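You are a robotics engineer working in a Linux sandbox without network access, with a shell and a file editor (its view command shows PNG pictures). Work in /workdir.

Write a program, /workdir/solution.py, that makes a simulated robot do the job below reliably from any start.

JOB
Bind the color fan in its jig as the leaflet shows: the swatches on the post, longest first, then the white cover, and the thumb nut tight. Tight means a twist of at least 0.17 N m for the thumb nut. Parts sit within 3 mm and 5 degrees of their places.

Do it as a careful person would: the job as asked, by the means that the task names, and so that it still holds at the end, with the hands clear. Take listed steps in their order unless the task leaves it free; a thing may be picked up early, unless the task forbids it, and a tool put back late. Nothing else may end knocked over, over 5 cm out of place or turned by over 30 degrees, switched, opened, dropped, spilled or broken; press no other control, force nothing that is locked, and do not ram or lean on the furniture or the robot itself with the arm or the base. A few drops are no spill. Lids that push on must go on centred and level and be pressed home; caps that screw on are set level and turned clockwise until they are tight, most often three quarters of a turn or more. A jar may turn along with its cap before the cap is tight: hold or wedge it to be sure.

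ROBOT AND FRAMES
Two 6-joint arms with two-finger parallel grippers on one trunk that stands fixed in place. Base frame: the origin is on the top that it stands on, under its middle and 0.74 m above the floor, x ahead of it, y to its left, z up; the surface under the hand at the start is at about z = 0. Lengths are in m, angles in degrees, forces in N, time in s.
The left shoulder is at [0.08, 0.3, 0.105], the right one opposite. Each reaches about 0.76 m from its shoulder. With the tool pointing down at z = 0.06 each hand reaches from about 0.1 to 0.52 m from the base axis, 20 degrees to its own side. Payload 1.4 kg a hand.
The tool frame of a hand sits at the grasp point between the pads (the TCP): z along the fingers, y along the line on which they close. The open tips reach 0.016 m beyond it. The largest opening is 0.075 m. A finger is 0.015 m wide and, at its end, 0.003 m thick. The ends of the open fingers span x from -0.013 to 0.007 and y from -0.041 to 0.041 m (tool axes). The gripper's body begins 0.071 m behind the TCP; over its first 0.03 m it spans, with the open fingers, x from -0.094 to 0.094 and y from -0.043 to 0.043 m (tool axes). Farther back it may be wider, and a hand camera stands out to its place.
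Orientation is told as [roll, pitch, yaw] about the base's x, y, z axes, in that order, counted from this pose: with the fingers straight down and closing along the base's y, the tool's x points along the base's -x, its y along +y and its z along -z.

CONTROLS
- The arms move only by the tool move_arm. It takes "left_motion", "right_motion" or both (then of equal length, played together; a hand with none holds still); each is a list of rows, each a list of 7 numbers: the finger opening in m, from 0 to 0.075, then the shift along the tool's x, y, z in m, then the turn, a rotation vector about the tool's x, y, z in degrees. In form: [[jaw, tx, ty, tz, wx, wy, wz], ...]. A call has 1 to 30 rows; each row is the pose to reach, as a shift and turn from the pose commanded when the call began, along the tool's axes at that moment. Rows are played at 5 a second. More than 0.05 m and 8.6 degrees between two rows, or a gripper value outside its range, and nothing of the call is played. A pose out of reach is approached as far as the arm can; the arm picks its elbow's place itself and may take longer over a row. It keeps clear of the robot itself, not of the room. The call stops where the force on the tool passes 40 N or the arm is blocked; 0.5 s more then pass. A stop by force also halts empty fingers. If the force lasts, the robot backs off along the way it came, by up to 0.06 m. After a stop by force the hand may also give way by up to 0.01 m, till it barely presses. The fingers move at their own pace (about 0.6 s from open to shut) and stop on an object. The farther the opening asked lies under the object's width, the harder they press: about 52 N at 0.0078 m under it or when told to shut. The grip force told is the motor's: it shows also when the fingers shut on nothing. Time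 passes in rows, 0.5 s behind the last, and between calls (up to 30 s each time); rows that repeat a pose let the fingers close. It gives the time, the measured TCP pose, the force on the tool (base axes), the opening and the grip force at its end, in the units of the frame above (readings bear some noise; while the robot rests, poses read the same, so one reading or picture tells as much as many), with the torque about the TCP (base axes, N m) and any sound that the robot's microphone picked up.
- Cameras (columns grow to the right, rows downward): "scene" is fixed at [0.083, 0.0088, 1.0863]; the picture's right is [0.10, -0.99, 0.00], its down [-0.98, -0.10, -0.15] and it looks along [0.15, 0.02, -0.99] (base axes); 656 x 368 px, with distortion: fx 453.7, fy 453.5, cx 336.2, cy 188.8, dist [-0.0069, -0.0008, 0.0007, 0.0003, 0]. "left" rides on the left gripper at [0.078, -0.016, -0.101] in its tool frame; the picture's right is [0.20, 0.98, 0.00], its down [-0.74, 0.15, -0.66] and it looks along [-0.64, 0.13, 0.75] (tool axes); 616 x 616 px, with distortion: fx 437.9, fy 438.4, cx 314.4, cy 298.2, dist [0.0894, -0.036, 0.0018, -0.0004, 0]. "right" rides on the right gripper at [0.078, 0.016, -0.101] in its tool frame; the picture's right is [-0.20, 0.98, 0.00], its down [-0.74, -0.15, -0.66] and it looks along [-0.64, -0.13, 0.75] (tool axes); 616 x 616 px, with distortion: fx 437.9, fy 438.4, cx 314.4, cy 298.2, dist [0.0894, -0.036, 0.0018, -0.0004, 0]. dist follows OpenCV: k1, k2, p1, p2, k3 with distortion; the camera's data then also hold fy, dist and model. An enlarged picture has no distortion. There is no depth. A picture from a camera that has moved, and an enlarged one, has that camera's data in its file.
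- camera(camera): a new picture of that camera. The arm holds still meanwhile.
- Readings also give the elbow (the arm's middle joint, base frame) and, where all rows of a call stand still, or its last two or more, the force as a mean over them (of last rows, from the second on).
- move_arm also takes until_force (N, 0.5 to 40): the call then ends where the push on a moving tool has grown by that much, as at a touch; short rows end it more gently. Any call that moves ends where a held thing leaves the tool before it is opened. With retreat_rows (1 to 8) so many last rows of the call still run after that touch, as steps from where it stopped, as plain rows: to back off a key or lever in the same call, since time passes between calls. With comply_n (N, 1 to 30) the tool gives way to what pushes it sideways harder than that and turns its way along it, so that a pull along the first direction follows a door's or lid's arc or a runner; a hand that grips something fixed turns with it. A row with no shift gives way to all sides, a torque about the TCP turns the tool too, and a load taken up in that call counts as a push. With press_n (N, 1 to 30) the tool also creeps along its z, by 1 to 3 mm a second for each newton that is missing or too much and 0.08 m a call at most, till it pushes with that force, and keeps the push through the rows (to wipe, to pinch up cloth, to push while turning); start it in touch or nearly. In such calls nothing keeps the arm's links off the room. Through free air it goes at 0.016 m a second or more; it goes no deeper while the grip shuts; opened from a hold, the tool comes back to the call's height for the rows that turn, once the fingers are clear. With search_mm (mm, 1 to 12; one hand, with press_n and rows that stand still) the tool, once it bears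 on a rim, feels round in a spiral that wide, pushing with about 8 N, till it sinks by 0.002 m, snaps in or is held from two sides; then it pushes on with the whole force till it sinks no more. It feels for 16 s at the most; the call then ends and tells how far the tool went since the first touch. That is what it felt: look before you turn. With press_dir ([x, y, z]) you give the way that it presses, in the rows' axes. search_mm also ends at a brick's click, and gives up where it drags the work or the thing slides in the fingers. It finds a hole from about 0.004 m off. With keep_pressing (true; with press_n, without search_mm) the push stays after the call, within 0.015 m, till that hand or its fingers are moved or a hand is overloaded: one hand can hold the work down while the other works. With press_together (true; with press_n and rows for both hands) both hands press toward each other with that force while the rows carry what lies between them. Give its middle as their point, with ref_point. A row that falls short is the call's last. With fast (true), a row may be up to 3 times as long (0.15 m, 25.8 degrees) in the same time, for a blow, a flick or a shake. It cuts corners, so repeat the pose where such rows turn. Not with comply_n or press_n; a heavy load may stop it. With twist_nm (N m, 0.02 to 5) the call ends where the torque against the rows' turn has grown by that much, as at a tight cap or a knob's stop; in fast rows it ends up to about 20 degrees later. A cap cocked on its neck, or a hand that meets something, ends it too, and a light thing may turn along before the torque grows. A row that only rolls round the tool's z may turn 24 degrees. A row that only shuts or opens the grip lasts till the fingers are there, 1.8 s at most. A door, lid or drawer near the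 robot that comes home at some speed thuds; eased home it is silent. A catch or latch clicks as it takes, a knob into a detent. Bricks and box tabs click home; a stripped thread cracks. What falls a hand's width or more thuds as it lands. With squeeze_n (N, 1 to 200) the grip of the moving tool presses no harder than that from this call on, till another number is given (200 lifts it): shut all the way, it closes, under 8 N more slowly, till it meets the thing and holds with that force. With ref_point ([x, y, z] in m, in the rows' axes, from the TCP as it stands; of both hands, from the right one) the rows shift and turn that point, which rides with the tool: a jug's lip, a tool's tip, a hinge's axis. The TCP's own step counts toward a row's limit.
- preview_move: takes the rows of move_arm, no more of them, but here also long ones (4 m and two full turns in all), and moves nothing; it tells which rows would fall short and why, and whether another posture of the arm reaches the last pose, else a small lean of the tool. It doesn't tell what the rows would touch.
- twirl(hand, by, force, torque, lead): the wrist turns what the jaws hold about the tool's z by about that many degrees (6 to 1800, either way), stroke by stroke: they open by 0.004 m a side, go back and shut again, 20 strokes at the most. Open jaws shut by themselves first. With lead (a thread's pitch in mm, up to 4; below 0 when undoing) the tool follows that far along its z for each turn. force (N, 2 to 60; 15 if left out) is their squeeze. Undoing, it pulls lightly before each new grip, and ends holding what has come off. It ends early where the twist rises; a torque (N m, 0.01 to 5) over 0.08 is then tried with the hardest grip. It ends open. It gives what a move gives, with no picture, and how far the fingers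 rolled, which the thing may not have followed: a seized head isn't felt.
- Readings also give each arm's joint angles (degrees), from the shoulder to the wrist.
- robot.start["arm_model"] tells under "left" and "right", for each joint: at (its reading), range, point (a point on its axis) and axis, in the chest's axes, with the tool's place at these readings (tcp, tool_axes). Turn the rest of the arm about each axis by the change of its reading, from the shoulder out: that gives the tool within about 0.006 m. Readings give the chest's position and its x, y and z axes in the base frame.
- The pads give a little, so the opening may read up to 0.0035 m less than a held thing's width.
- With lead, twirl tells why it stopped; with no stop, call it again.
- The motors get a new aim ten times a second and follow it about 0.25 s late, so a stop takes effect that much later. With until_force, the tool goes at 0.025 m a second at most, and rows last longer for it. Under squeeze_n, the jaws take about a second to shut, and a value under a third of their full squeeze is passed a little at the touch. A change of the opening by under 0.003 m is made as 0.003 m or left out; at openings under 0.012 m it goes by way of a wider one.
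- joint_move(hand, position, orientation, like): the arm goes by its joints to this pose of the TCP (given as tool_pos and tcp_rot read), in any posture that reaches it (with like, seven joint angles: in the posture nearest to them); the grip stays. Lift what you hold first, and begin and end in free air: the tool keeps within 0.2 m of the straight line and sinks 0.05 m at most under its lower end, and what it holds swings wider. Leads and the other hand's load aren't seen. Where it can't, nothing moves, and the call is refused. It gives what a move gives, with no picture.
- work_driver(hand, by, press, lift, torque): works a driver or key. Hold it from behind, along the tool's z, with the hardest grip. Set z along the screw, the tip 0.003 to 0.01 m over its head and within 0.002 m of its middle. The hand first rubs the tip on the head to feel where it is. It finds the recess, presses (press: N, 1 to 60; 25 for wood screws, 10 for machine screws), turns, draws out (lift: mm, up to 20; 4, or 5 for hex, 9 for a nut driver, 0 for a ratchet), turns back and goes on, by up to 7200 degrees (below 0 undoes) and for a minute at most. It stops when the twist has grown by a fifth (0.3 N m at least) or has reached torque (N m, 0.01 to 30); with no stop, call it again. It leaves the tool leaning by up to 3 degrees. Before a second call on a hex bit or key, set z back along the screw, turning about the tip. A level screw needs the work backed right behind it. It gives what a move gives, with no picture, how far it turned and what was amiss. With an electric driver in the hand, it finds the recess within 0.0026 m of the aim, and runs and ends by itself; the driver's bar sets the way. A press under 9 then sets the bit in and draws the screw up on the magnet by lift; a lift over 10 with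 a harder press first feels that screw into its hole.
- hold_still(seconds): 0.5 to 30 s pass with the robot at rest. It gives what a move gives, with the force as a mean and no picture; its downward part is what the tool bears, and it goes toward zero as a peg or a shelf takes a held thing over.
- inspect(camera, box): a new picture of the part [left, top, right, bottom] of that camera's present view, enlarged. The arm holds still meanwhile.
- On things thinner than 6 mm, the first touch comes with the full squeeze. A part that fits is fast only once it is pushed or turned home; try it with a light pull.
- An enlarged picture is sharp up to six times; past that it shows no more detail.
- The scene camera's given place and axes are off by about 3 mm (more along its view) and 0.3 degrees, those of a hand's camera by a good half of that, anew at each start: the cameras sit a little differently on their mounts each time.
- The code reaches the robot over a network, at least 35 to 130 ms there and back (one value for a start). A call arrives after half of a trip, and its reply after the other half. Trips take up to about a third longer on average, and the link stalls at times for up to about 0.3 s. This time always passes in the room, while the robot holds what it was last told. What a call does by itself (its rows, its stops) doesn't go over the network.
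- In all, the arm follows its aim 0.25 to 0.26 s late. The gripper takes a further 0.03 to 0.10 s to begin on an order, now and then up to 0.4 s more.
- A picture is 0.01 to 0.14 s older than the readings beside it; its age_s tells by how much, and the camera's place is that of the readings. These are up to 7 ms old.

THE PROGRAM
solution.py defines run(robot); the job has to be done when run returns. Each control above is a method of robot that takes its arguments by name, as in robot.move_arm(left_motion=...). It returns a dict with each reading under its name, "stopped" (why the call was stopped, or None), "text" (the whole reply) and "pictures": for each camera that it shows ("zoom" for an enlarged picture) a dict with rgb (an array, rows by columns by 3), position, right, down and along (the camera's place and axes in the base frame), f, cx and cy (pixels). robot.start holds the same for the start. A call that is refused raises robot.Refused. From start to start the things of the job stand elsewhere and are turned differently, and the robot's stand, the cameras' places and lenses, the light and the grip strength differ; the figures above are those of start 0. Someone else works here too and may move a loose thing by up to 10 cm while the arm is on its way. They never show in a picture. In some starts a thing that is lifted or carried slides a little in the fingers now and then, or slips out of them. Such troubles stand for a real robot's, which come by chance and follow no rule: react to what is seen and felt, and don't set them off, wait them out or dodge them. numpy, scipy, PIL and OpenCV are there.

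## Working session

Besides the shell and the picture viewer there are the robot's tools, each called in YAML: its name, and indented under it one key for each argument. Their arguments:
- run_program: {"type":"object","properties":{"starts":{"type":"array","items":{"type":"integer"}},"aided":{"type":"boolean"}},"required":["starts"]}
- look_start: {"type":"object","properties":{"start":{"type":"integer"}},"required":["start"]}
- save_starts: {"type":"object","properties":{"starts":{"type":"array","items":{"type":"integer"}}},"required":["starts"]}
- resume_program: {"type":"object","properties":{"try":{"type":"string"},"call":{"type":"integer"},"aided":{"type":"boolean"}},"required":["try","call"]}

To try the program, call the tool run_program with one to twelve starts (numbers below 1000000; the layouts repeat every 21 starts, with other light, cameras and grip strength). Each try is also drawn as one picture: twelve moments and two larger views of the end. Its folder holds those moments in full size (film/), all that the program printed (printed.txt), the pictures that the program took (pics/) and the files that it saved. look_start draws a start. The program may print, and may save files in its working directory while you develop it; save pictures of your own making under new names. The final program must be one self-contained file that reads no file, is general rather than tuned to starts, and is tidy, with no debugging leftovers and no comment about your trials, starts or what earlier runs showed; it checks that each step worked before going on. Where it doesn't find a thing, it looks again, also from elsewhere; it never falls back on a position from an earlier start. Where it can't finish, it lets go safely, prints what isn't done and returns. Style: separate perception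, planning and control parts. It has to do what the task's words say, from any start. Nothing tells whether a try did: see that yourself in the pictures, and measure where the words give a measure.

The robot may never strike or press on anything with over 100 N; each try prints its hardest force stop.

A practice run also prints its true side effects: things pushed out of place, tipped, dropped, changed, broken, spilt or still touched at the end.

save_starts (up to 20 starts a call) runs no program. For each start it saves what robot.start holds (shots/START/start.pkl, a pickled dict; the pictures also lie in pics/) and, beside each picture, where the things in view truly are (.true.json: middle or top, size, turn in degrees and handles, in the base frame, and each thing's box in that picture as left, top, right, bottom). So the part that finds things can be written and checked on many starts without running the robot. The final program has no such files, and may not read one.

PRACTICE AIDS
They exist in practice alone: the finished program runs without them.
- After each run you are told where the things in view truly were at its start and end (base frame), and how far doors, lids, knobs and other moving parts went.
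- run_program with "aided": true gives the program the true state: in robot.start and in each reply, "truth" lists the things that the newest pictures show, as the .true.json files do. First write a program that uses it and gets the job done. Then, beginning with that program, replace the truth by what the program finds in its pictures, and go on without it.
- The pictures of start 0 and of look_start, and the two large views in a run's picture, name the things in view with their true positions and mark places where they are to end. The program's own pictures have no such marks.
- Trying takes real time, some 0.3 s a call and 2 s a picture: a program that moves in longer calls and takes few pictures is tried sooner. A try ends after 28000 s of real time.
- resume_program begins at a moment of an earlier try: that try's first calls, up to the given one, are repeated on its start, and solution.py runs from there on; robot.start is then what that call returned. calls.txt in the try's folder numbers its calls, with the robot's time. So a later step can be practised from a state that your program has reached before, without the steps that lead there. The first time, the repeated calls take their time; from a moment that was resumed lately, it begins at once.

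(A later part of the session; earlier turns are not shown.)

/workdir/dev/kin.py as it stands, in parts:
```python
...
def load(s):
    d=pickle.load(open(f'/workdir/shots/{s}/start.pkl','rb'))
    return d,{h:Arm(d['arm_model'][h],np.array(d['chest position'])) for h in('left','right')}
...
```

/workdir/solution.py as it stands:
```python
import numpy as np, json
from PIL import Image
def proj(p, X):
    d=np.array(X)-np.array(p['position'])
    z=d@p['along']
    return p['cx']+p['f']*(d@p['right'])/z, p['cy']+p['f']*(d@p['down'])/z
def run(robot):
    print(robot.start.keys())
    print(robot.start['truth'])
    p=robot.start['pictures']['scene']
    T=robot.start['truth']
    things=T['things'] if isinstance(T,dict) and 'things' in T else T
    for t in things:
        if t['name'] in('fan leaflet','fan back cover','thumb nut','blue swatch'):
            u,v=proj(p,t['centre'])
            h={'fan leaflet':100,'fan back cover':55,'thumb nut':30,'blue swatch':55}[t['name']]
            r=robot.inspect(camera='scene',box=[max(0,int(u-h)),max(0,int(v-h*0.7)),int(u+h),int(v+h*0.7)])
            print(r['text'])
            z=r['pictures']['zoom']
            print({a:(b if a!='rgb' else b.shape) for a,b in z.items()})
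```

```bash
cd /workdir; cat > dev/xbase.py <<'E'
import numpy as np, json, pickle, os, time
from scipy.spatial.transform import Rotation as Rot
np.set_printoptions(precision=4,suppress=True,linewidth=200)
R0=np.diag([-1.,1,-1])
def rpy(a): return Rot.from_euler('xyz',a,degrees=True).as_matrix()@R0
def ori(yaw,pitch=0,roll=0):
    return Rot.from_euler('ZYX',[yaw,-pitch,roll],degrees=True).as_matrix()@R0
LOG=[]
class H:
    def __init__(s,robot,name):
        s.r=robot;s.n=name;s.last=robot.start
        s.p,s.R=s.read();s.jaw=0.075
    def read(s): return np.array(s.last[s.n+'_tool_pos']),rpy(s.last[s.n+'_tcp_rot'])
    def go(s,p,R=None,jaw=None,step=0.03,hold=0,tag='',**kw):
        R=s.R if R is None else R; p=np.array(p,float)
        if jaw is not None: s.jaw=jaw
        d=s.R.T@(p-s.p); w=Rot.from_matrix(s.R.T@R).as_rotvec(degrees=True)
        n=int(max(1,np.ceil(np.linalg.norm(d)/step),np.ceil(np.linalg.norm(w)/8)))
        rows=[[s.jaw,*map(float,d*k/n),*map(float,w*k/n)] for k in list(range(1,n+1))+[n]*hold]
        s.last=s.r.move_arm(**{s.n+'_motion':rows},**kw); s.p,s.R=p,R
        s.rep(tag); return s.last
    def rep(s,tag=''):
        p,R=s.read(); L=s.last
        print(tag,'t%.1f'%L['clock'],'cmd',s.p,'err mm',((p-s.p)*1e3).round(1),'deg',Rot.from_matrix(R@s.R.T).as_rotvec(degrees=True).round(1),'F',L[s.n+'_force'],'q',L[s.n+'_joint angles'],L[s.n+'_finger_gap'],L[s.n+'_grasp_force'],L['stopped'],list(L.get('pictures',{})))
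    def pic(s,tag,cam=None,box=None):
        cam=cam or s.n
        r=s.r.camera(camera=cam) if box is None else s.r.inspect(camera=cam,box=box)
        LOG.append(dict(tag=tag,hand=s.n,cmd=(s.p,s.R),read={k:v for k,v in s.last.items() if k!='pictures'},reply={k:v for k,v in r.items() if k!='pictures'},pic=list(r['pictures'].values())[0]))
        pickle.dump(LOG,open('log.pkl','wb'))
        return r
E
cat dev/xbase.py > solution.py; cat >> solution.py <<'E'
def run(robot):
    print(os.getcwd())
    h=H(robot,'right')
    print(robot.preview_move(right_motion=[[0.075,0,0,0,0,0,0],[0.075,-0.3,0,0,0,0,0]]))
    r=h.go(h.p,tag='null'); print(r['text'])
    h.go([0.318,-0.09,0.13],ori(90),tag='over')
    r=h.pic('a'); print(r['text'], r.keys())
    h.pic('s','scene',[300,60,500,220])
    h.go([0.318,-0.06,0.09],ori(90),tag='low')
    h.pic('b')
    h.go([0.318,-0.05,0.07],ori(90),tag='low',jaw=0.034)
    h.pic('c')
    h.pic('cz',box=[200,150,400,350])
    for ax in range(3):
        for sg in (1,-1):
            for i in range(6):
                p=h.p.copy();p[ax]+=0.001*sg
                h.go(p,tag='step%d%+d'%(ax,sg))
    h.pic('d')
    h.go([0.318,-0.09,0.09],ori(30),tag='side',jaw=0.075)
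    h.pic('e')
    h.go([0.33,-0.06,0.08],ori(0,25),tag='side')
    h.pic('f')
    h.pic('s','scene',[300,60,500,220])
E
```

```text
(no output)
```

run_program:
  starts: [0]

```text
start 0: the program ran to its end; ended at 38 s after 52 calls; force stops 0; side effects: none; picture: runs/004_start0/film.png
truly, at the start (base frame, m): red swatch middle [0.441, -0.379, 0.014], turned -95.0 degrees; orange swatch middle [0.342, 0.127, 0.014], turned -81.0 degrees; yellow swatch middle [0.207, 0.106, 0.014], turned -81.0 degrees; green swatch middle [0.509, -0.385, 0.014], turned -95.0 degrees; blue swatch middle [0.274, 0.116, 0.014], turned -81.0 degrees; fan front cover middle [0.374, -0.373, 0.014], turned -95.0 degrees; thumb nut middle [0.456, -0.057, 0.008], turned 171.0 degrees; drying rest middle [0.441, -0.379, 0.006], turned -95.0 degrees; fan back cover middle [0.318, -0.1, 0.028], turned -90.0 degrees; drying rest middle [0.274, 0.116, 0.006], turned -81.0 degrees; fan leaflet middle [0.602, -0.032, 0.133], turned -93.0 degrees
truly, at the end (base frame, m): red swatch middle [0.441, -0.379, 0.014], turned -95.0 degrees; orange swatch middle [0.342, 0.127, 0.014], turned -81.0 degrees; yellow swatch middle [0.207, 0.106, 0.014], turned -81.0 degrees; green swatch middle [0.509, -0.385, 0.014], turned -95.0 degrees; blue swatch middle [0.274, 0.116, 0.014], turned -81.0 degrees; fan front cover middle [0.374, -0.373, 0.014], turned -95.0 degrees; thumb nut middle [0.456, -0.057, 0.008], turned 171.0 degrees; fan back cover middle [0.318, -0.1, 0.028], turned -90.0 degrees; drying rest middle [0.274, 0.116, 0.006], turned -81.0 degrees; fan leaflet middle [0.602, -0.032, 0.133], turned -93.0 degrees; drying rest middle [0.441, -0.379, 0.006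], turned -95.0 degrees
0.05   0.07 ] err mm [-0.6  1.1 -1.1] deg [-0.3  0.3 -0. ] F [1.2, 1.9, 0.9] q [48.9, 27.7, 0.0, 82.8, 69.9, 90.0, -41.2] 0.0337 0.1 None []
step2+1 t25.8 cmd [ 0.318 -0.05   0.071] err mm [-1.   0.5 -1.5] deg [-0.2  0.3 -0. ] F [0.7, 2.3, 0.2] q [48.9, 27.5, 0.0, 83.0, 69.8, 90.0, -41.1] 0.0337 0.1 None []
step2+1 t26.5 cmd [ 0.318 -0.05   0.072] err mm [-1.   0.2 -2. ] deg [-0.3  0.3 -0. ] F [-0.2, -1.1, -1.2] q [48.8, 27.5, 0.0, 82.9, 70.1, 90.0, -41.2] 0.0337 0.1 None []
step2+1 t27.3 cmd [ 0.318 -0.05   0.073] err mm [-1.1  0.1 -2.9] deg [-0.3  0.4  0.1] F [0.2, 0.1, 0.1] q [48.8, 27.5, 0.0, 82.9, 70.1, 90.0, -41.2] 0.0337 0.1 None []
step2+1 t28.1 cmd [ 0.318 -0.05   0.074] err mm [-0.9 -0.1 -3. ] deg [-0.4  0.4  0.1] F [0.0, 1.3, -0.8] q [48.8, 27.5, 0.0, 82.7, 70.3, 90.0, -41.2] 0.0337 0.1 None []
step2+1 t28.8 cmd [ 0.318 -0.05   0.075] err mm [-1.1 -0.3 -3.5] deg [-0.4  0.4  0.1] F [-0.8, 0.8, -1.2] q [48.8, 27.5, 0.0, 82.6, 70.5, 90.0, -41.2] 0.0337 0.2 None []
step2+1 t29.6 cmd [ 0.318 -0.05   0.076] err mm [-1.1  0.4 -2.3] deg [-0.3  0.3  0.1] F [0.1, 0.3, -1.3] q [48.9, 27.5, 0.0, 82.1, 70.8, 90.0, -41.2] 0.0337 0.0 None []
step2-1 t30.4 cmd [ 0.318 -0.05   0.075] err mm [-1.2  0.7 -1.4] deg [-0.3  0.3  0.2] F [-0.7, -1.3, -0.9] q [48.9, 27.5, 0.0, 82.2, 70.8, 89.9, -41.2] 0.0337 0.1 None []
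step2-1 t31.1 cmd [ 0.318 -0.05   0.074] err mm [-0.7  0.6 -1.2] deg [-0.2  0.3  0.1] F [1.6, 2.1, 0.5] q [48.9, 27.4, 0.0, 82.3, 70.6, 90.0, -41.3] 0.0337 0.1 None []
step2-1 t31.9 cmd [ 0.318 -0.05   0.073] err mm [-1.1 -0.2 -0.7] deg [-0.2  0.3  0.1] F [1.6, 1.9, 0.5] q [48.8, 27.3, 0.0, 82.6, 70.4, 90.0, -41.3] 0.0337 0.1 None []
step2-1 t32.7 cmd [ 0.318 -0.05   0.072] err mm [-0.4  0.2 -0. ] deg [-0.2  0.2  0.1] F [1.2, 1.1, -0.6] q [48.8, 27.3, 0.0, 82.7, 70.2, 90.0, -41.3] 0.0337 0.0 None []
step2-1 t33.4 cmd [ 0.318 -0.05   0.071] err mm [-0.8  0.3 -0. ] deg [-0.2  0.2  0.1] F [1.0, 1.6, 0.5] q [48.9, 27.3, 0.0, 82.8, 70.1, 90.0, -41.3] 0.0337 0.0 None []
step2-1 t34.2 cmd [ 0.318 -0.05   0.07 ] err mm [-0.4  0.6  0.5] deg [-0.   0.1  0.1] F [1.7, 3.8, 1.3] q [48.8, 27.3, 0.0, 83.0, 69.8, 90.0, -41.3] 0.0337 0.0 None []
side t36.4 cmd [ 0.318 -0.09   0.09 ] err mm [-0.6  0.9 -1.3] deg [-0.2  0.2  0.2] F [-0.3, -0.2, -1.1] q [38.3, 23.7, 0.0, 84.2, 72.5, 90.0, 8.1] 0.0747 0.1 None []
side t38.1 cmd [ 0.33 -0.06  0.08] err mm [-0.1  0.1 -0.9] deg [-0.3  0.4  0.3] F [-2.6, -2.9, -0.1] q [45.0, 10.8, 0.0, 103.3, 48.1, 107.2, 42.0] 0.0747 0.1 None []
```

```bash
cd /workdir; ls runs/004_start0 runs/004_start0/pics; cut -c1-230 runs/004_start0/printed.txt | head -75; cat > dev/mont.py <<'E'
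import sys
from PIL import Image
out,cols=sys.argv[1],int(sys.argv[2]); fs=sys.argv[3:]
ims=[Image.open(f).convert('RGB') for f in fs]
w=max(i.width for i in ims);h=max(i.height for i in ims)
W=Image.new('RGB',(w*cols,h*((len(ims)+cols-1)//cols)))
for k,i in enumerate(ims): W.paste(i,((k%cols)*w,(k//cols)*h))
if W.width>1900: W=W.resize((1900,int(W.height*1900/W.width)),Image.LANCZOS)
W.save(out)
E
python3 dev/mont.py m.png 3 $(ls runs/004_start0/pics/*.png | grep -v 000_)
```

```text
runs/004_start0:
calls.txt
film
film.png
log.pkl
pics
printed.txt
solution.py

runs/004_start0/pics:
000_left.json
000_left.png
000_right.json
000_right.png
000_scene.json
000_scene.png
004_right.json
004_right.png
005_zoom.json
005_zoom.png
007_right.json
007_right.png
010_right.json
010_right.png
011_zoom.json
011_zoom.png
053_right.json
053_right.png
055_right.json
055_right.png
057_right.json
057_right.png
058_zoom.json
058_zoom.png
/workdir/runs/004_start0
{'stopped': None, 'text': 'right hand would fall short: row 2 (row 2: joint 4 at its end (1 is at the shoulder); short by 0.259 m and 0.0 degrees; no clear posture reaches the last pose from here)', 'right hand would fall short': 
null t0.8 cmd [ 0.3974 -0.2975  0.1216] err mm [0.  0.1 0. ] deg [-0.  -0.   0.1] F [-0.6, 0.6, -0.3] q [0.3, 26.3, 0.0, 73.1, 82.3, 89.9, 0.4] 0.0751 0.2 None []
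clock: 0.8
left_tool_pos: [0.3982, 0.2971, 0.114]
left_tcp_rot: [-0.1, 1.0, 0.1]
left_force: [-0.5, -1.0, 0.1]
left_mean force: [-0.07, -0.16, -0.11]
left_wrist_torque: [-0.01, -0.01, 0.01]
left_finger_gap: 0.0751
left_grasp_force: 0.0
left_joint angles: [0.4, 25.7, 0.0, 75.6, 79.7, 89.9, 0.4]
left_elbow: [0.195, 0.2988, 0.343]
right_tool_pos: [0.3974, -0.2974, 0.1216]
right_tcp_rot: [0.1, 1.7, 0.0]
right_force: [-0.6, 0.6, -0.3]
right_mean force: [0.07, 0.33, -0.19]
right_wrist_torque: [0.02, -0.03, -0.01]
right_finger_gap: 0.0751
right_grasp_force: 0.2
right_joint angles: [0.3, 26.3, 0.0, 73.1, 82.3, 89.9, 0.4]
right_elbow: [0.1971, -0.2992, 0.3419]
right joints allow a turn about the tool's z of: [120.0, -120.0]
chest position: [0.0001, 0.0001, 0.105]
chest axes: [[1.0, 0.0, 0.0], [0.0, 1.0, 0.0], [0.0, 0.0, 1.0]]
over t3.8 cmd [ 0.318 -0.09   0.13 ] err mm [-0.9  0.4  0.5] deg [ 0.2 -0.  -0.2] F [-2.4, -2.6, -0.8] q [44.6, 19.8, 0.0, 79.9, 80.1, 89.8, -45.2] 0.0751 0.1 None []
taken dict_keys(['stopped', 'text', 'taken', 'pictures'])
low t4.9 cmd [ 0.318 -0.06   0.09 ] err mm [ 0.8 -0.2  2.4] deg [ 0.3 -0.   0. ] F [-0.6, -1.4, 1.1] q [47.6, 24.9, 0.0, 81.5, 73.4, 89.8, -42.4] 0.0751 0.1 None []
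low t6.3 cmd [ 0.318 -0.05   0.07 ] err mm [ 1.4 -0.4  1.5] deg [ 0.3 -0.2 -0. ] F [-0.2, -0.1, 1.1] q [48.5, 26.9, 0.0, 83.4, 69.3, 89.9, -41.5] 0.0337 0.1 None []
step0+1 t7.2 cmd [ 0.319 -0.05   0.07 ] err mm [ 0.8 -1.2  0.9] deg [ 0.2 -0.1 -0.1] F [-2.5, -2.7, -3.5] q [48.4, 27.0, 0.0, 83.3, 69.4, 89.9, -41.6] 0.0337 0.1 None []
step0+1 t8.0 cmd [ 0.32 -0.05  0.07] err mm [ 0.3 -0.2  0.4] deg [ 0.2 -0.1 -0. ] F [-2.1, -3.1, -1.1] q [48.5, 27.2, 0.0, 83.2, 69.4, 89.9, -41.5] 0.0337 0.1 None []
step0+1 t8.7 cmd [ 0.321 -0.05   0.07 ] err mm [-0.3 -0.5  0.5] deg [ 0.2 -0.2 -0. ] F [-0.6, -0.5, -0.4] q [48.4, 27.2, 0.0, 83.2, 69.4, 90.0, -41.6] 0.0337 0.0 None []
step0+1 t9.5 cmd [ 0.322 -0.05   0.07 ] err mm [-0.6 -0.2  0.6] deg [ 0.2 -0.1 -0.1] F [-3.7, -3.4, -2.6] q [48.3, 27.4, 0.0, 82.8, 69.5, 90.0, -41.6] 0.0337 0.1 None []
step0+1 t10.3 cmd [ 0.323 -0.05   0.07 ] err mm [-1.7 -0.2  0.7] deg [ 0.2 -0.2 -0.1] F [-2.0, -1.0, -1.0] q [48.3, 27.4, 0.0, 82.9, 69.5, 90.0, -41.6] 0.0337 0.0 None []
step0+1 t11.1 cmd [ 0.324 -0.05   0.07 ] err mm [-1.3  0.1  1. ] deg [ 0.3 -0.2 -0.1] F [-1.4, -1.4, 0.4] q [48.2, 27.6, 0.0, 82.5, 69.6, 90.0, -41.7] 0.0337 0.1 None []
step0-1 t11.8 cmd [ 0.323 -0.05   0.07 ] err mm [-0.6  0.4  1.2] deg [ 0.3 -0.2 -0. ] F [0.5, -0.4, 1.3] q [48.3, 27.5, 0.0, 82.5, 69.6, 90.0, -41.7] 0.0337 0.1 None []
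step0-1 t12.6 cmd [ 0.322 -0.05   0.07 ] err mm [0.3 0.  0.9] deg [ 0.3 -0.2 -0. ] F [2.4, 3.7, 2.3] q [48.2, 27.5, 0.0, 82.6, 69.6, 90.0, -41.7] 0.0337 0.2 None []
step0-1 t13.3 cmd [ 0.321 -0.05   0.07 ] err mm [ 0.1 -0.1 -0.1] deg [0.1 0.  0.1] F [0.7, 0.9, -0.1] q [48.4, 27.5, 0.0, 82.9, 69.5, 90.0, -41.7] 0.0337 0.1 None []
step0-1 t14.2 cmd [ 0.32 -0.05  0.07] err mm [-0.3 -0.6 -0.9] deg [-0.1  0.2  0.2] F [-4.0, -6.0, -2.4] q [48.5, 27.5, 0.0, 83.0, 69.6, 90.0, -41.7] 0.0337 0.0 None []
step0-1 t15.0 cmd [ 0.319 -0.05   0.07 ] err mm [ 0.5 -1.  -0.7] deg [-0.1  0.2  0.2] F [2.7, 0.9, 1.3] q [48.5, 27.5, 0.0, 83.1, 69.7, 90.0, -41.7] 0.0337 0.1 None []
step0-1 t15.8 cmd [ 0.318 -0.05   0.07 ] err mm [ 0.1 -0.7 -1.1] deg [-0.2  0.3  0.2] F [1.8, 0.7, 0.0] q [48.6, 27.4, 0.0, 83.2, 69.7, 90.0, -41.5] 0.0337 0.0 None []
step1+1 t16.5 cmd [ 0.318 -0.049  0.07 ] err mm [-0.3 -1.2 -1.1] deg [-0.2  0.3  0.2] F [-0.9, -0.3, -0.5] q [48.7, 27.5, 0.0, 83.2, 69.7, 90.0, -41.4] 0.0337 0.0 None []
step1+1 t17.3 cmd [ 0.318 -0.048  0.07 ] err mm [-0.5 -1.8 -1. ] deg [-0.2  0.3  0.2] F [-0.1, -1.7, -1.7] q [48.8, 27.5, 0.0, 83.2, 69.7, 89.9, -41.3] 0.0337 0.0 None []
step1+1 t18.0 cmd [ 0.318 -0.047  0.07 ] err mm [-0.3 -0.6  0.7] deg [0.1 0.  0.2] F [-1.3, -2.0, -0.5] q [49.0, 27.5, 0.0, 82.7, 69.8, 89.9, -41.2] 0.0337 0.0 None []
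step1+1 t18.8 cmd [ 0.318 -0.046  0.07 ] err mm [-0.6 -0.2  1.2] deg [0.1 0.  0.2] F [-2.3, -2.8, -1.4] q [49.1, 27.7, 0.0, 82.3, 70.0, 89.9, -41.0] 0.0337 0.0 None []
step1+1 t19.6 cmd [ 0.318 -0.045  0.07 ] err mm [-0.4 -1.2  0.9] deg [0.1 0.  0.2] F [-1.4, -1.8, -0.6] q [49.1, 27.7, 0.0, 82.3, 69.9, 89.9, -41.1] 0.0337 0.0 None []
step1+1 t20.3 cmd [ 0.318 -0.044  0.07 ] err mm [-0.4 -0.8  1. ] deg [0.1 0.  0.2] F [-1.8, -3.6, 0.6] q [49.3, 27.9, 0.0, 81.9, 70.1, 89.9, -40.9] 0.0337 0.0 None []
step1-1 t21.1 cmd [ 0.318 -0.045  0.07 ] err mm [-0.1 -0.2  1.2] deg [0.1 0.  0.1] F [0.3, -1.0, -1.3] q [49.2, 27.9, 0.0, 81.9, 70.1, 89.9, -41.0] 0.0337 0.0 None []
step1-1 t21.9 cmd [ 0.318 -0.046  0.07 ] err mm [-0.5 -0.2  0.3] deg [-0.1  0.1  0.1] F [-0.1, -0.3, -0.2] q [49.1, 27.9, 0.0, 82.2, 70.0, 89.9, -41.0] 0.0337 0.0 None []
step1-1 t22.7 cmd [ 0.318 -0.047  0.07 ] err mm [-0.6 -0.1 -0.7] deg [-0.2  0.2 -0. ] F [0.9, 1.2, 0.3] q [49.1, 27.9, 0.0, 82.4, 69.9, 89.9, -41.0] 0.0337 0.1 None []
step1-1 t23.5 cmd [ 0.318 -0.048  0.07 ] err mm [-1.1  0.  -0.8] deg [-0.3  0.3 -0. ] F [1.3, 1.5, -0.3] q [49.0, 27.8, 0.0, 82.7, 69.9, 89.9, -41.0] 0.0337 0.0 None []
step1-1 t24.2 cmd [ 0.318 -0.049  0.07 ] err mm [-0.9  0.4 -1.5] deg [-0.3  0.3 -0. ] F [1.1, 2.6, 0.0] q [49.0, 27.8, 0.0, 82.8, 69.8, 89.9, -41.1] 0.0337 0.1 None []
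step1-1 t25.0 cmd [ 0.318 -0.05   0.07 ] err mm [-0.6  1.1 -1.1] deg [-0.3  0.3 -0. ] F [1.2, 1.9, 0.9] q [48.9, 27.7, 0.0, 82.8, 69.9, 90.0, -41.2] 0.0337 0.1 None []
step2+1 t25.8 cmd [ 0.318 -0.05   0.071] err mm [-1.   0.5 -1.5] deg [-0.2  0.3 -0. ] F [0.7, 2.3, 0.2] q [48.9, 27.5, 0.0, 83.0, 69.8, 90.0, -41.1] 0.0337 0.1 None []
step2+1 t26.5 cmd [ 0.318 -0.05   0.072] err mm [-1.   0.2 -2. ] deg [-0.3  0.3 -0. ] F [-0.2, -1.1, -1.2] q [48.8, 27.5, 0.0, 82.9, 70.1, 90.0, -41.2] 0.0337 0.1 None []
step2+1 t27.3 cmd [ 0.318 -0.05   0.073] err mm [-1.1  0.1 -2.9] deg [-0.3  0.4  0.1] F [0.2, 0.1, 0.1] q [48.8, 27.5, 0.0, 82.9, 70.1, 90.0, -41.2] 0.0337 0.1 None []
step2+1 t28.1 cmd [ 0.318 -0.05   0.074] err mm [-0.9 -0.1 -3. ] deg [-0.4  0.4  0.1] F [0.0, 1.3, -0.8] q [48.8, 27.5, 0.0, 82.7, 70.3, 90.0, -41.2] 0.0337 0.1 None []
step2+1 t28.8 cmd [ 0.318 -0.05   0.075] err mm [-1.1 -0.3 -3.5] deg [-0.4  0.4  0.1] F [-0.8, 0.8, -1.2] q [48.8, 27.5, 0.0, 82.6, 70.5, 90.0, -41.2] 0.0337 0.2 None []
step2+1 t29.6 cmd [ 0.318 -0.05   0.076] err mm [-1.1  0.4 -2.3] deg [-0.3  0.3  0.1] F [0.1, 0.3, -1.3] q [48.9, 27.5, 0.0, 82.1, 70.8, 90.0, -41.2] 0.0337 0.0 None []
step2-1 t30.4 cmd [ 0.318 -0.05   0.075] err mm [-1.2  0.7 -1.4] deg [-0.3  0.3  0.2] F [-0.7, -1.3, -0.9] q [48.9, 27.5, 0.0, 82.2, 70.8, 89.9, -41.2] 0.0337 0.1 None []
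step2-1 t31.1 cmd [ 0.318 -0.05   0.074] err mm [-0.7  0.6 -1.2] deg [-0.2  0.3  0.1] F [1.6, 2.1, 0.5] q [48.9, 27.4, 0.0, 82.3, 70.6, 90.0, -41.3] 0.0337 0.1 None []
step2-1 t31.9 cmd [ 0.318 -0.05   0.073] err mm [-1.1 -0.2 -0.7] deg [-0.2  0.3  0.1] F [1.6, 1.9, 0.5] q [48.8, 27.3, 0.0, 82.6, 70.4, 90.0, -41.3] 0.0337 0.1 None []
step2-1 t32.7 cmd [ 0.318 -0.05   0.072] err mm [-0.4  0.2 -0. ] deg [-0.2  0.2  0.1] F [1.2, 1.1, -0.6] q [48.8, 27.3, 0.0, 82.7, 70.2, 90.0, -41.3] 0.0337 0.0 None []
step2-1 t33.4 cmd [ 0.318 -0.05   0.071] err mm [-0.8  0.3 -0. ] deg [-0.2  0.2  0.1] F [1.0, 1.6, 0.5] q [48.9, 27.3, 0.0, 82.8, 70.1, 90.0, -41.3] 0.0337 0.0 None []
step2-1 t34.2 cmd [ 0.318 -0.05   0.07 ] err mm [-0.4  0.6  0.5] deg [-0.   0.1  0.1] F [1.7, 3.8, 1.3] q [48.8, 27.3, 0.0, 83.0, 69.8, 90.0, -41.3] 0.0337 0.0 None []
side t36.4 cmd [ 0.318 -0.09   0.09 ] err mm [-0.6  0.9 -1.3] deg [-0.2  0.2  0.2] F [-0.3, -0.2, -1.1] q [38.3, 23.7, 0.0, 84.2, 72.5, 90.0, 8.1] 0.0747 0.1 None []
side t38.1 cmd [ 0.33 -0.06  0.08] err mm [-0.1  0.1 -0.9] deg [-0.3  0.4  0.3] F [-2.6, -2.9, -0.1] q [45.0, 10.8, 0.0, 103.3, 48.1, 107.2, 42.0] 0.0747 0.1 None []
```

View /workdir/m.png

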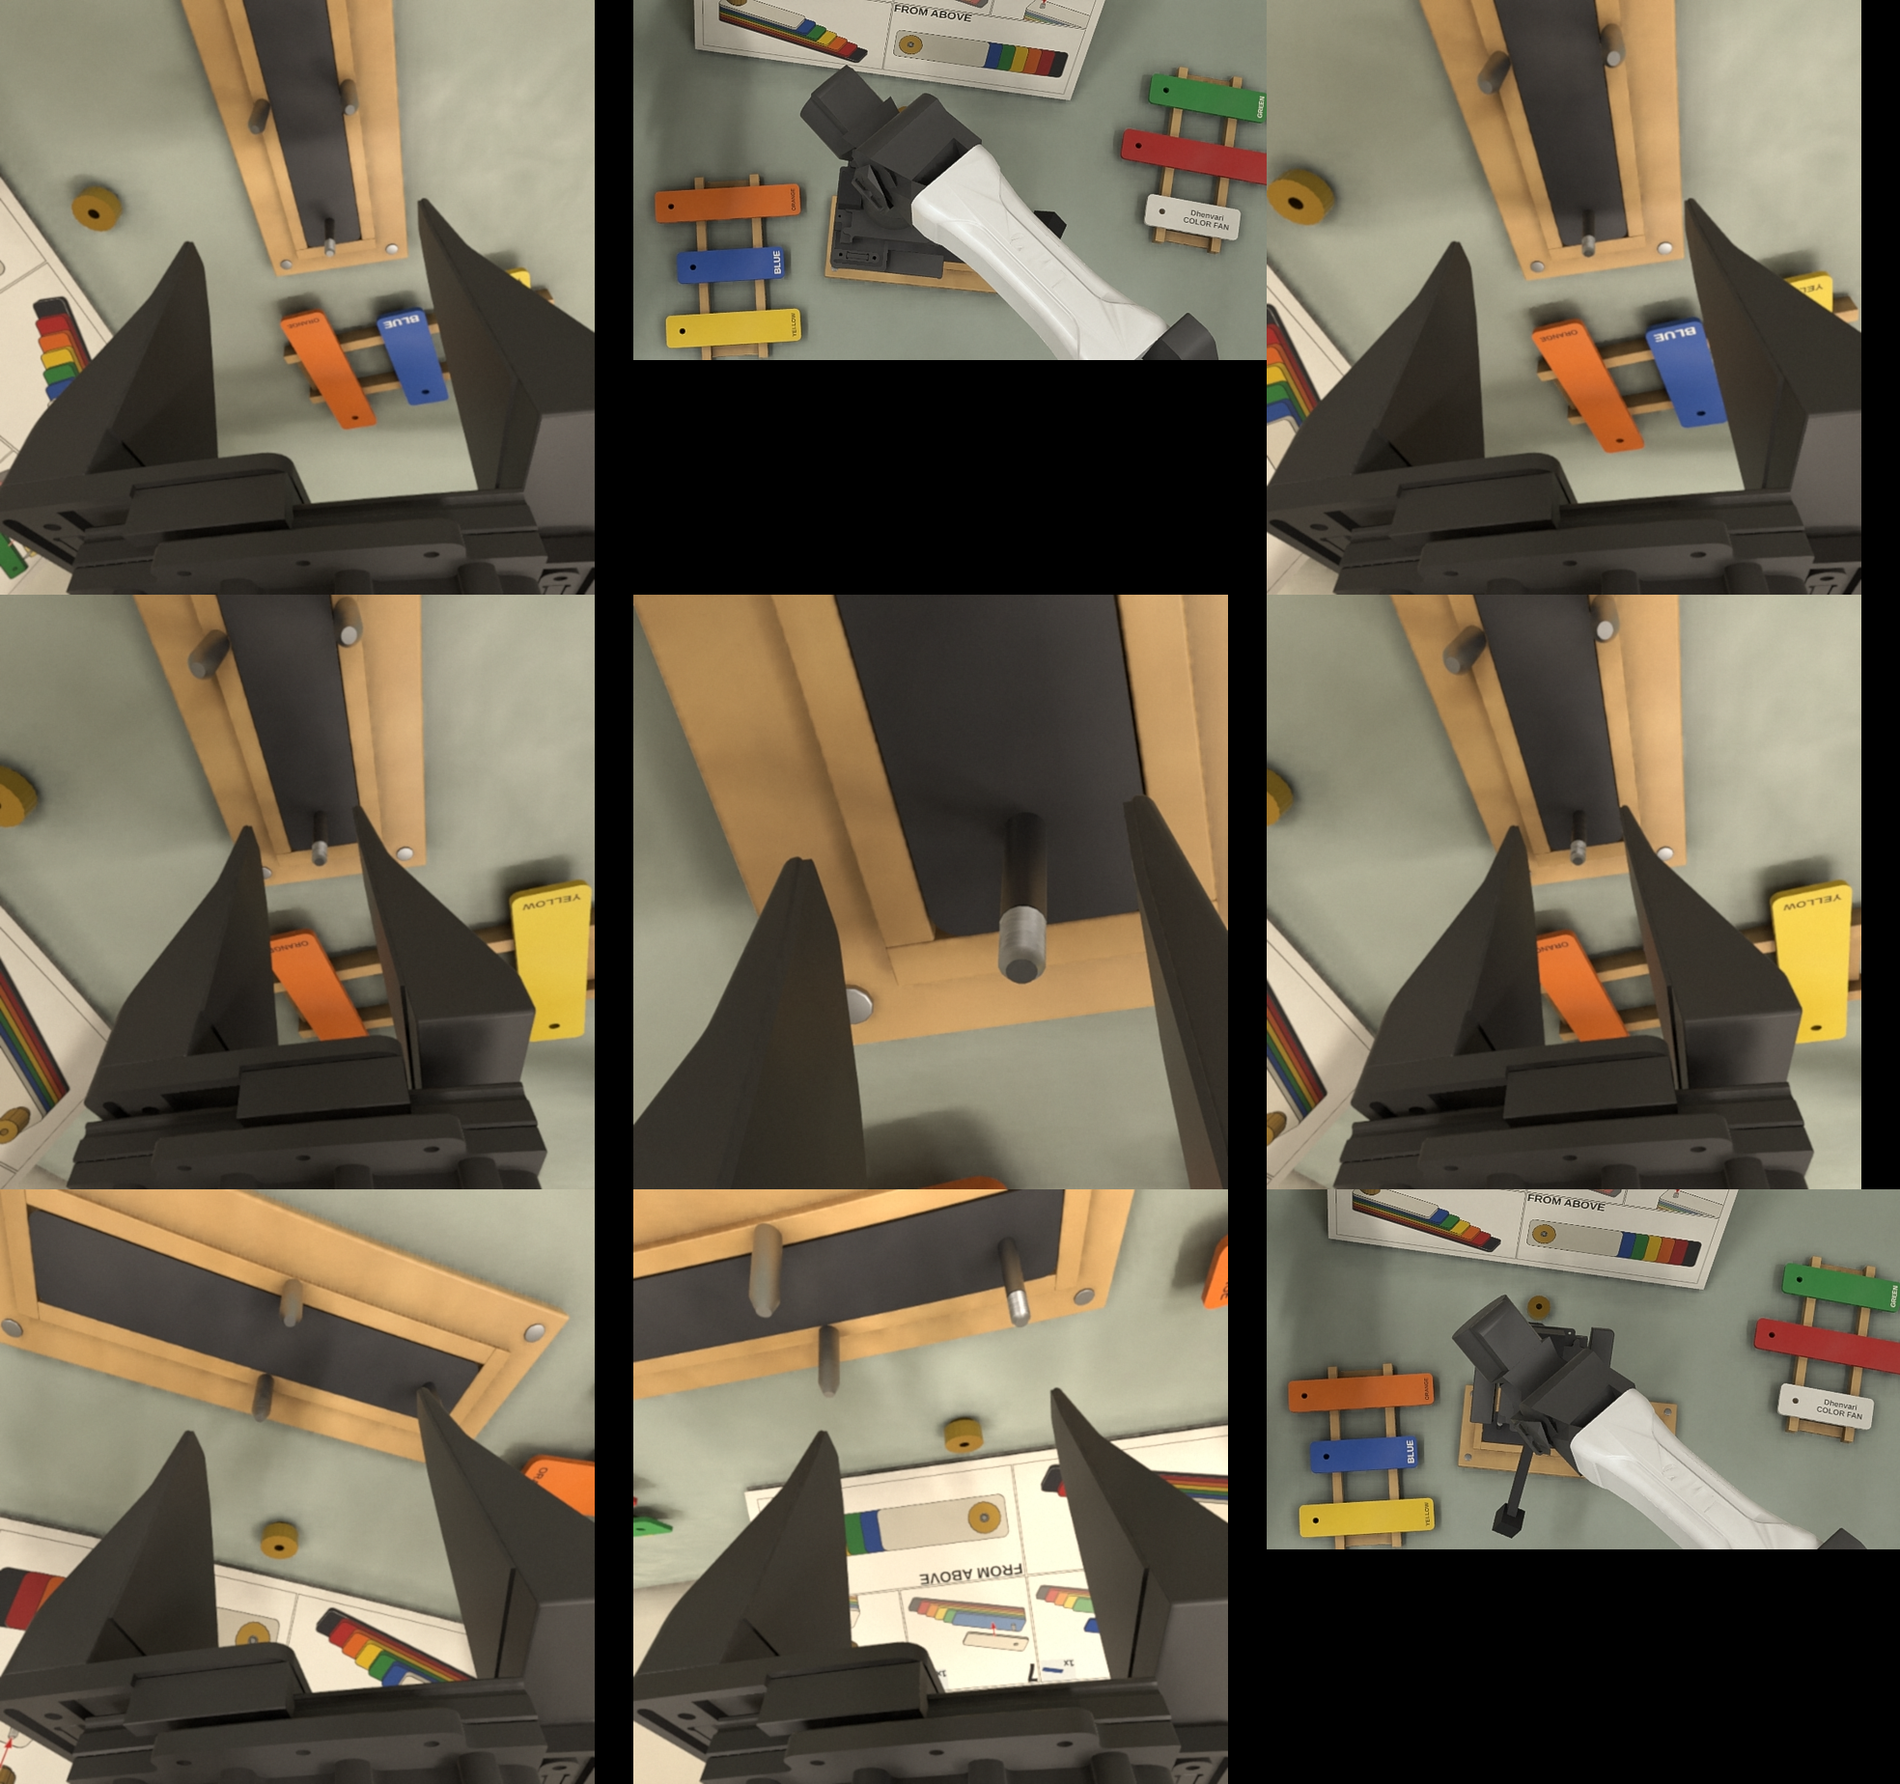

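```bash
cd /workdir; cat > dev/rect.py <<'E'
import numpy as np, json, cv2, sys
def proj(p,X):
    d=X-np.array(p['position']); z=d@np.array(p['along']); x=d@np.array(p['right'])/z; y=d@np.array(p['down'])/z
    if 'dist' in p:
        k1,k2,p1,p2,k3=p['dist']; r=x*x+y*y; g=1+k1*r+k2*r*r
        x,y=x*g+2*p1*x*y+p2*(r+2*x*x),y*g+p1*(r+2*y*y)+2*p2*x*y
    return np.stack([p['cx']+p['f']*x,p['cy']+p.get('fy',p['f'])*y],-1)
def rect(f,c,yaw,z,w,h,res):
    p=json.load(open(f+'.json')); im=cv2.imread(f+'.png')
    a=np.radians(yaw);u=np.array([np.cos(a),np.sin(a),0]);v=np.array([np.sin(a),-np.cos(a),0])
    X,Y=np.meshgrid(np.arange(-w,w,res),np.arange(-h,h,res))
    P=np.array([*c,z])+X[...,None]*u+Y[...,None]*v
    m=proj(p,P).astype(np.float32)
    o=cv2.remap(im,m,None,cv2.INTER_CUBIC)
    for k in range(-int(w*100),int(w*100)+1):
        x=int(round((k*0.01+w)/res)); cv2.line(o,(x,0),(x,10),(0,255,255),1); cv2.putText(o,str(k*10),(x-10,22),0,0.35,(0,255,255))
    for k in range(-int(h*100),int(h*100)+1):
        y=int(round((k*0.01+h)/res)); cv2.line(o,(0,y),(10,y),(0,255,255),1); cv2.putText(o,str(k*10),(12,y+4),0,0.35,(0,255,255))
    return o
if __name__=='__main__':
    a=rect('runs/003_start5/pics/004_zoom',(0.402,-0.164),-45,0.012,0.13,0.055,0.0002)
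    b=rect('runs/003_start5/pics/001_zoom',(0.19,0.022),73,0.016,0.13,0.09,0.0002)
    cv2.imwrite('m.png',np.vstack([a,b]))
E
python3 dev/rect.py
```

```text
(no output)
```

View /workdir/m.png

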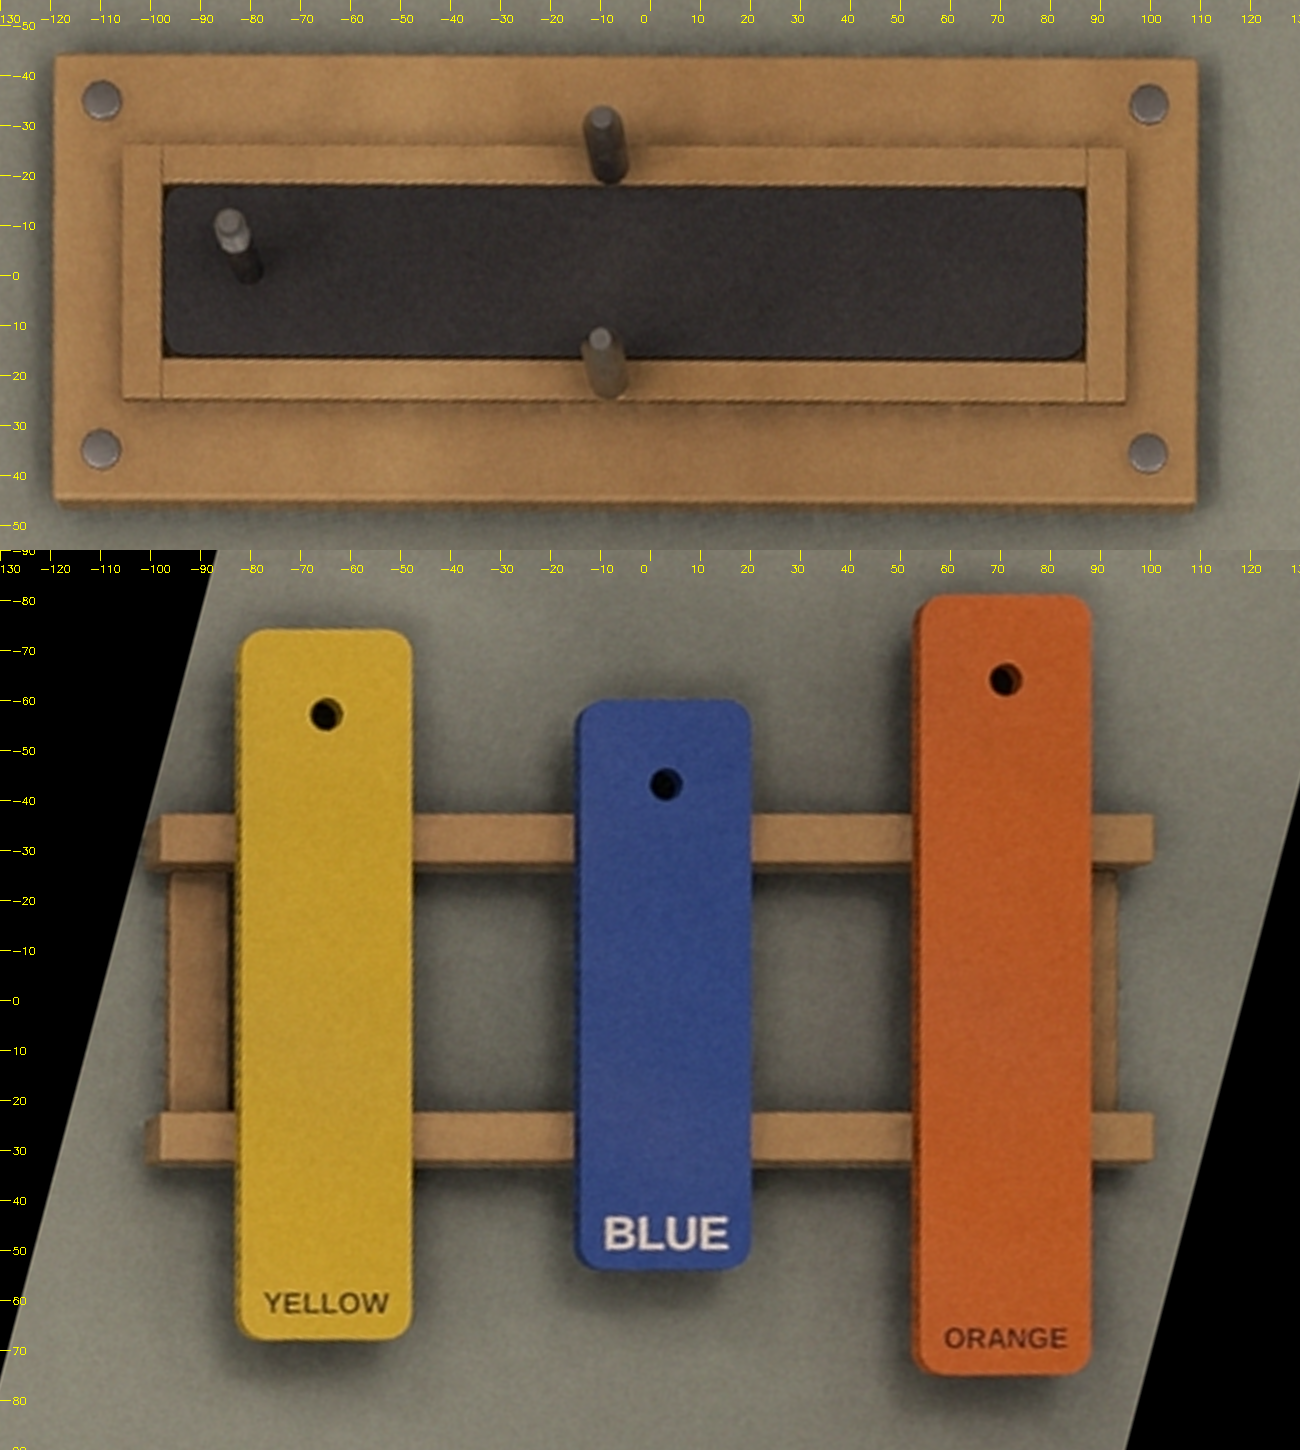

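```bash
cd /workdir; cat dev/xbase.py > solution.py; cat >> solution.py <<'E'
def run(robot):
    T={t['name']:t for t in robot.start['truth']}
    b=T['fan back cover']; post=np.array([b['centre'][0],b['centre'][1]+0.075,0])
    h=H(robot,'right'); l=H(robot,'left')
    h.go(post+[0,-0.05,0.12],ori(90))
    h.pic('R')
    for yaw,pitch,off in [(90,0,(0,-0.02,0.07)),(90,-15,(0,-0.02,0.07)),(90,20,(0,-0.04,0.08)),(130,0,(0,-0.02,0.07)),(50,0,(0,-0.03,0.07)),(0,0,(0.01,-0.03,0.07)),(-50,0,(0,-0.03,0.07)),(-70,10,(0,-0.04,0.075)),(45,20,(0.0,-0.06,0.09))]:
        h.go(post+off,ori(yaw,pitch)); h.pic('R'); h.pic('Rz',box=[140,0,480,340])
    h.go(post+[0,-0.02,0.07],ori(90))
    for j in (0.075,0.055,0.034,0.02,0.0):
        h.go(h.p,jaw=j,hold=3); h.pic('J')
    h.go(h.p,jaw=0.05,hold=2)
    rng=np.random.default_rng(0)
    for i in range(24):
        h.go(h.p+rng.normal(size=3)*(0.0005 if i%8 else 0.003)*(i%4!=3),hold=1); h.pic('S')
    h.go([0.3,-0.4,0.12],ori(0))
    h.pic('rest')
    l.go(post+[0,0,0.12],ori(-90,25))
    for yaw,pitch,off in [(-90,25,(0,-0.02,0.07)),(-90,35,(0,-0.02,0.07)),(-90,15,(0,-0.02,0.07)),(-50,25,(0,-0.02,0.07))]:
        l.go(post+off,ori(yaw,pitch)); l.pic('L'); l.pic('Lz',box=[140,0,480,340])
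    for j in (0.075,0.034,0.0):
        l.go(l.p,jaw=j,hold=3); l.pic('J')
E
```

```text
(no output)
```

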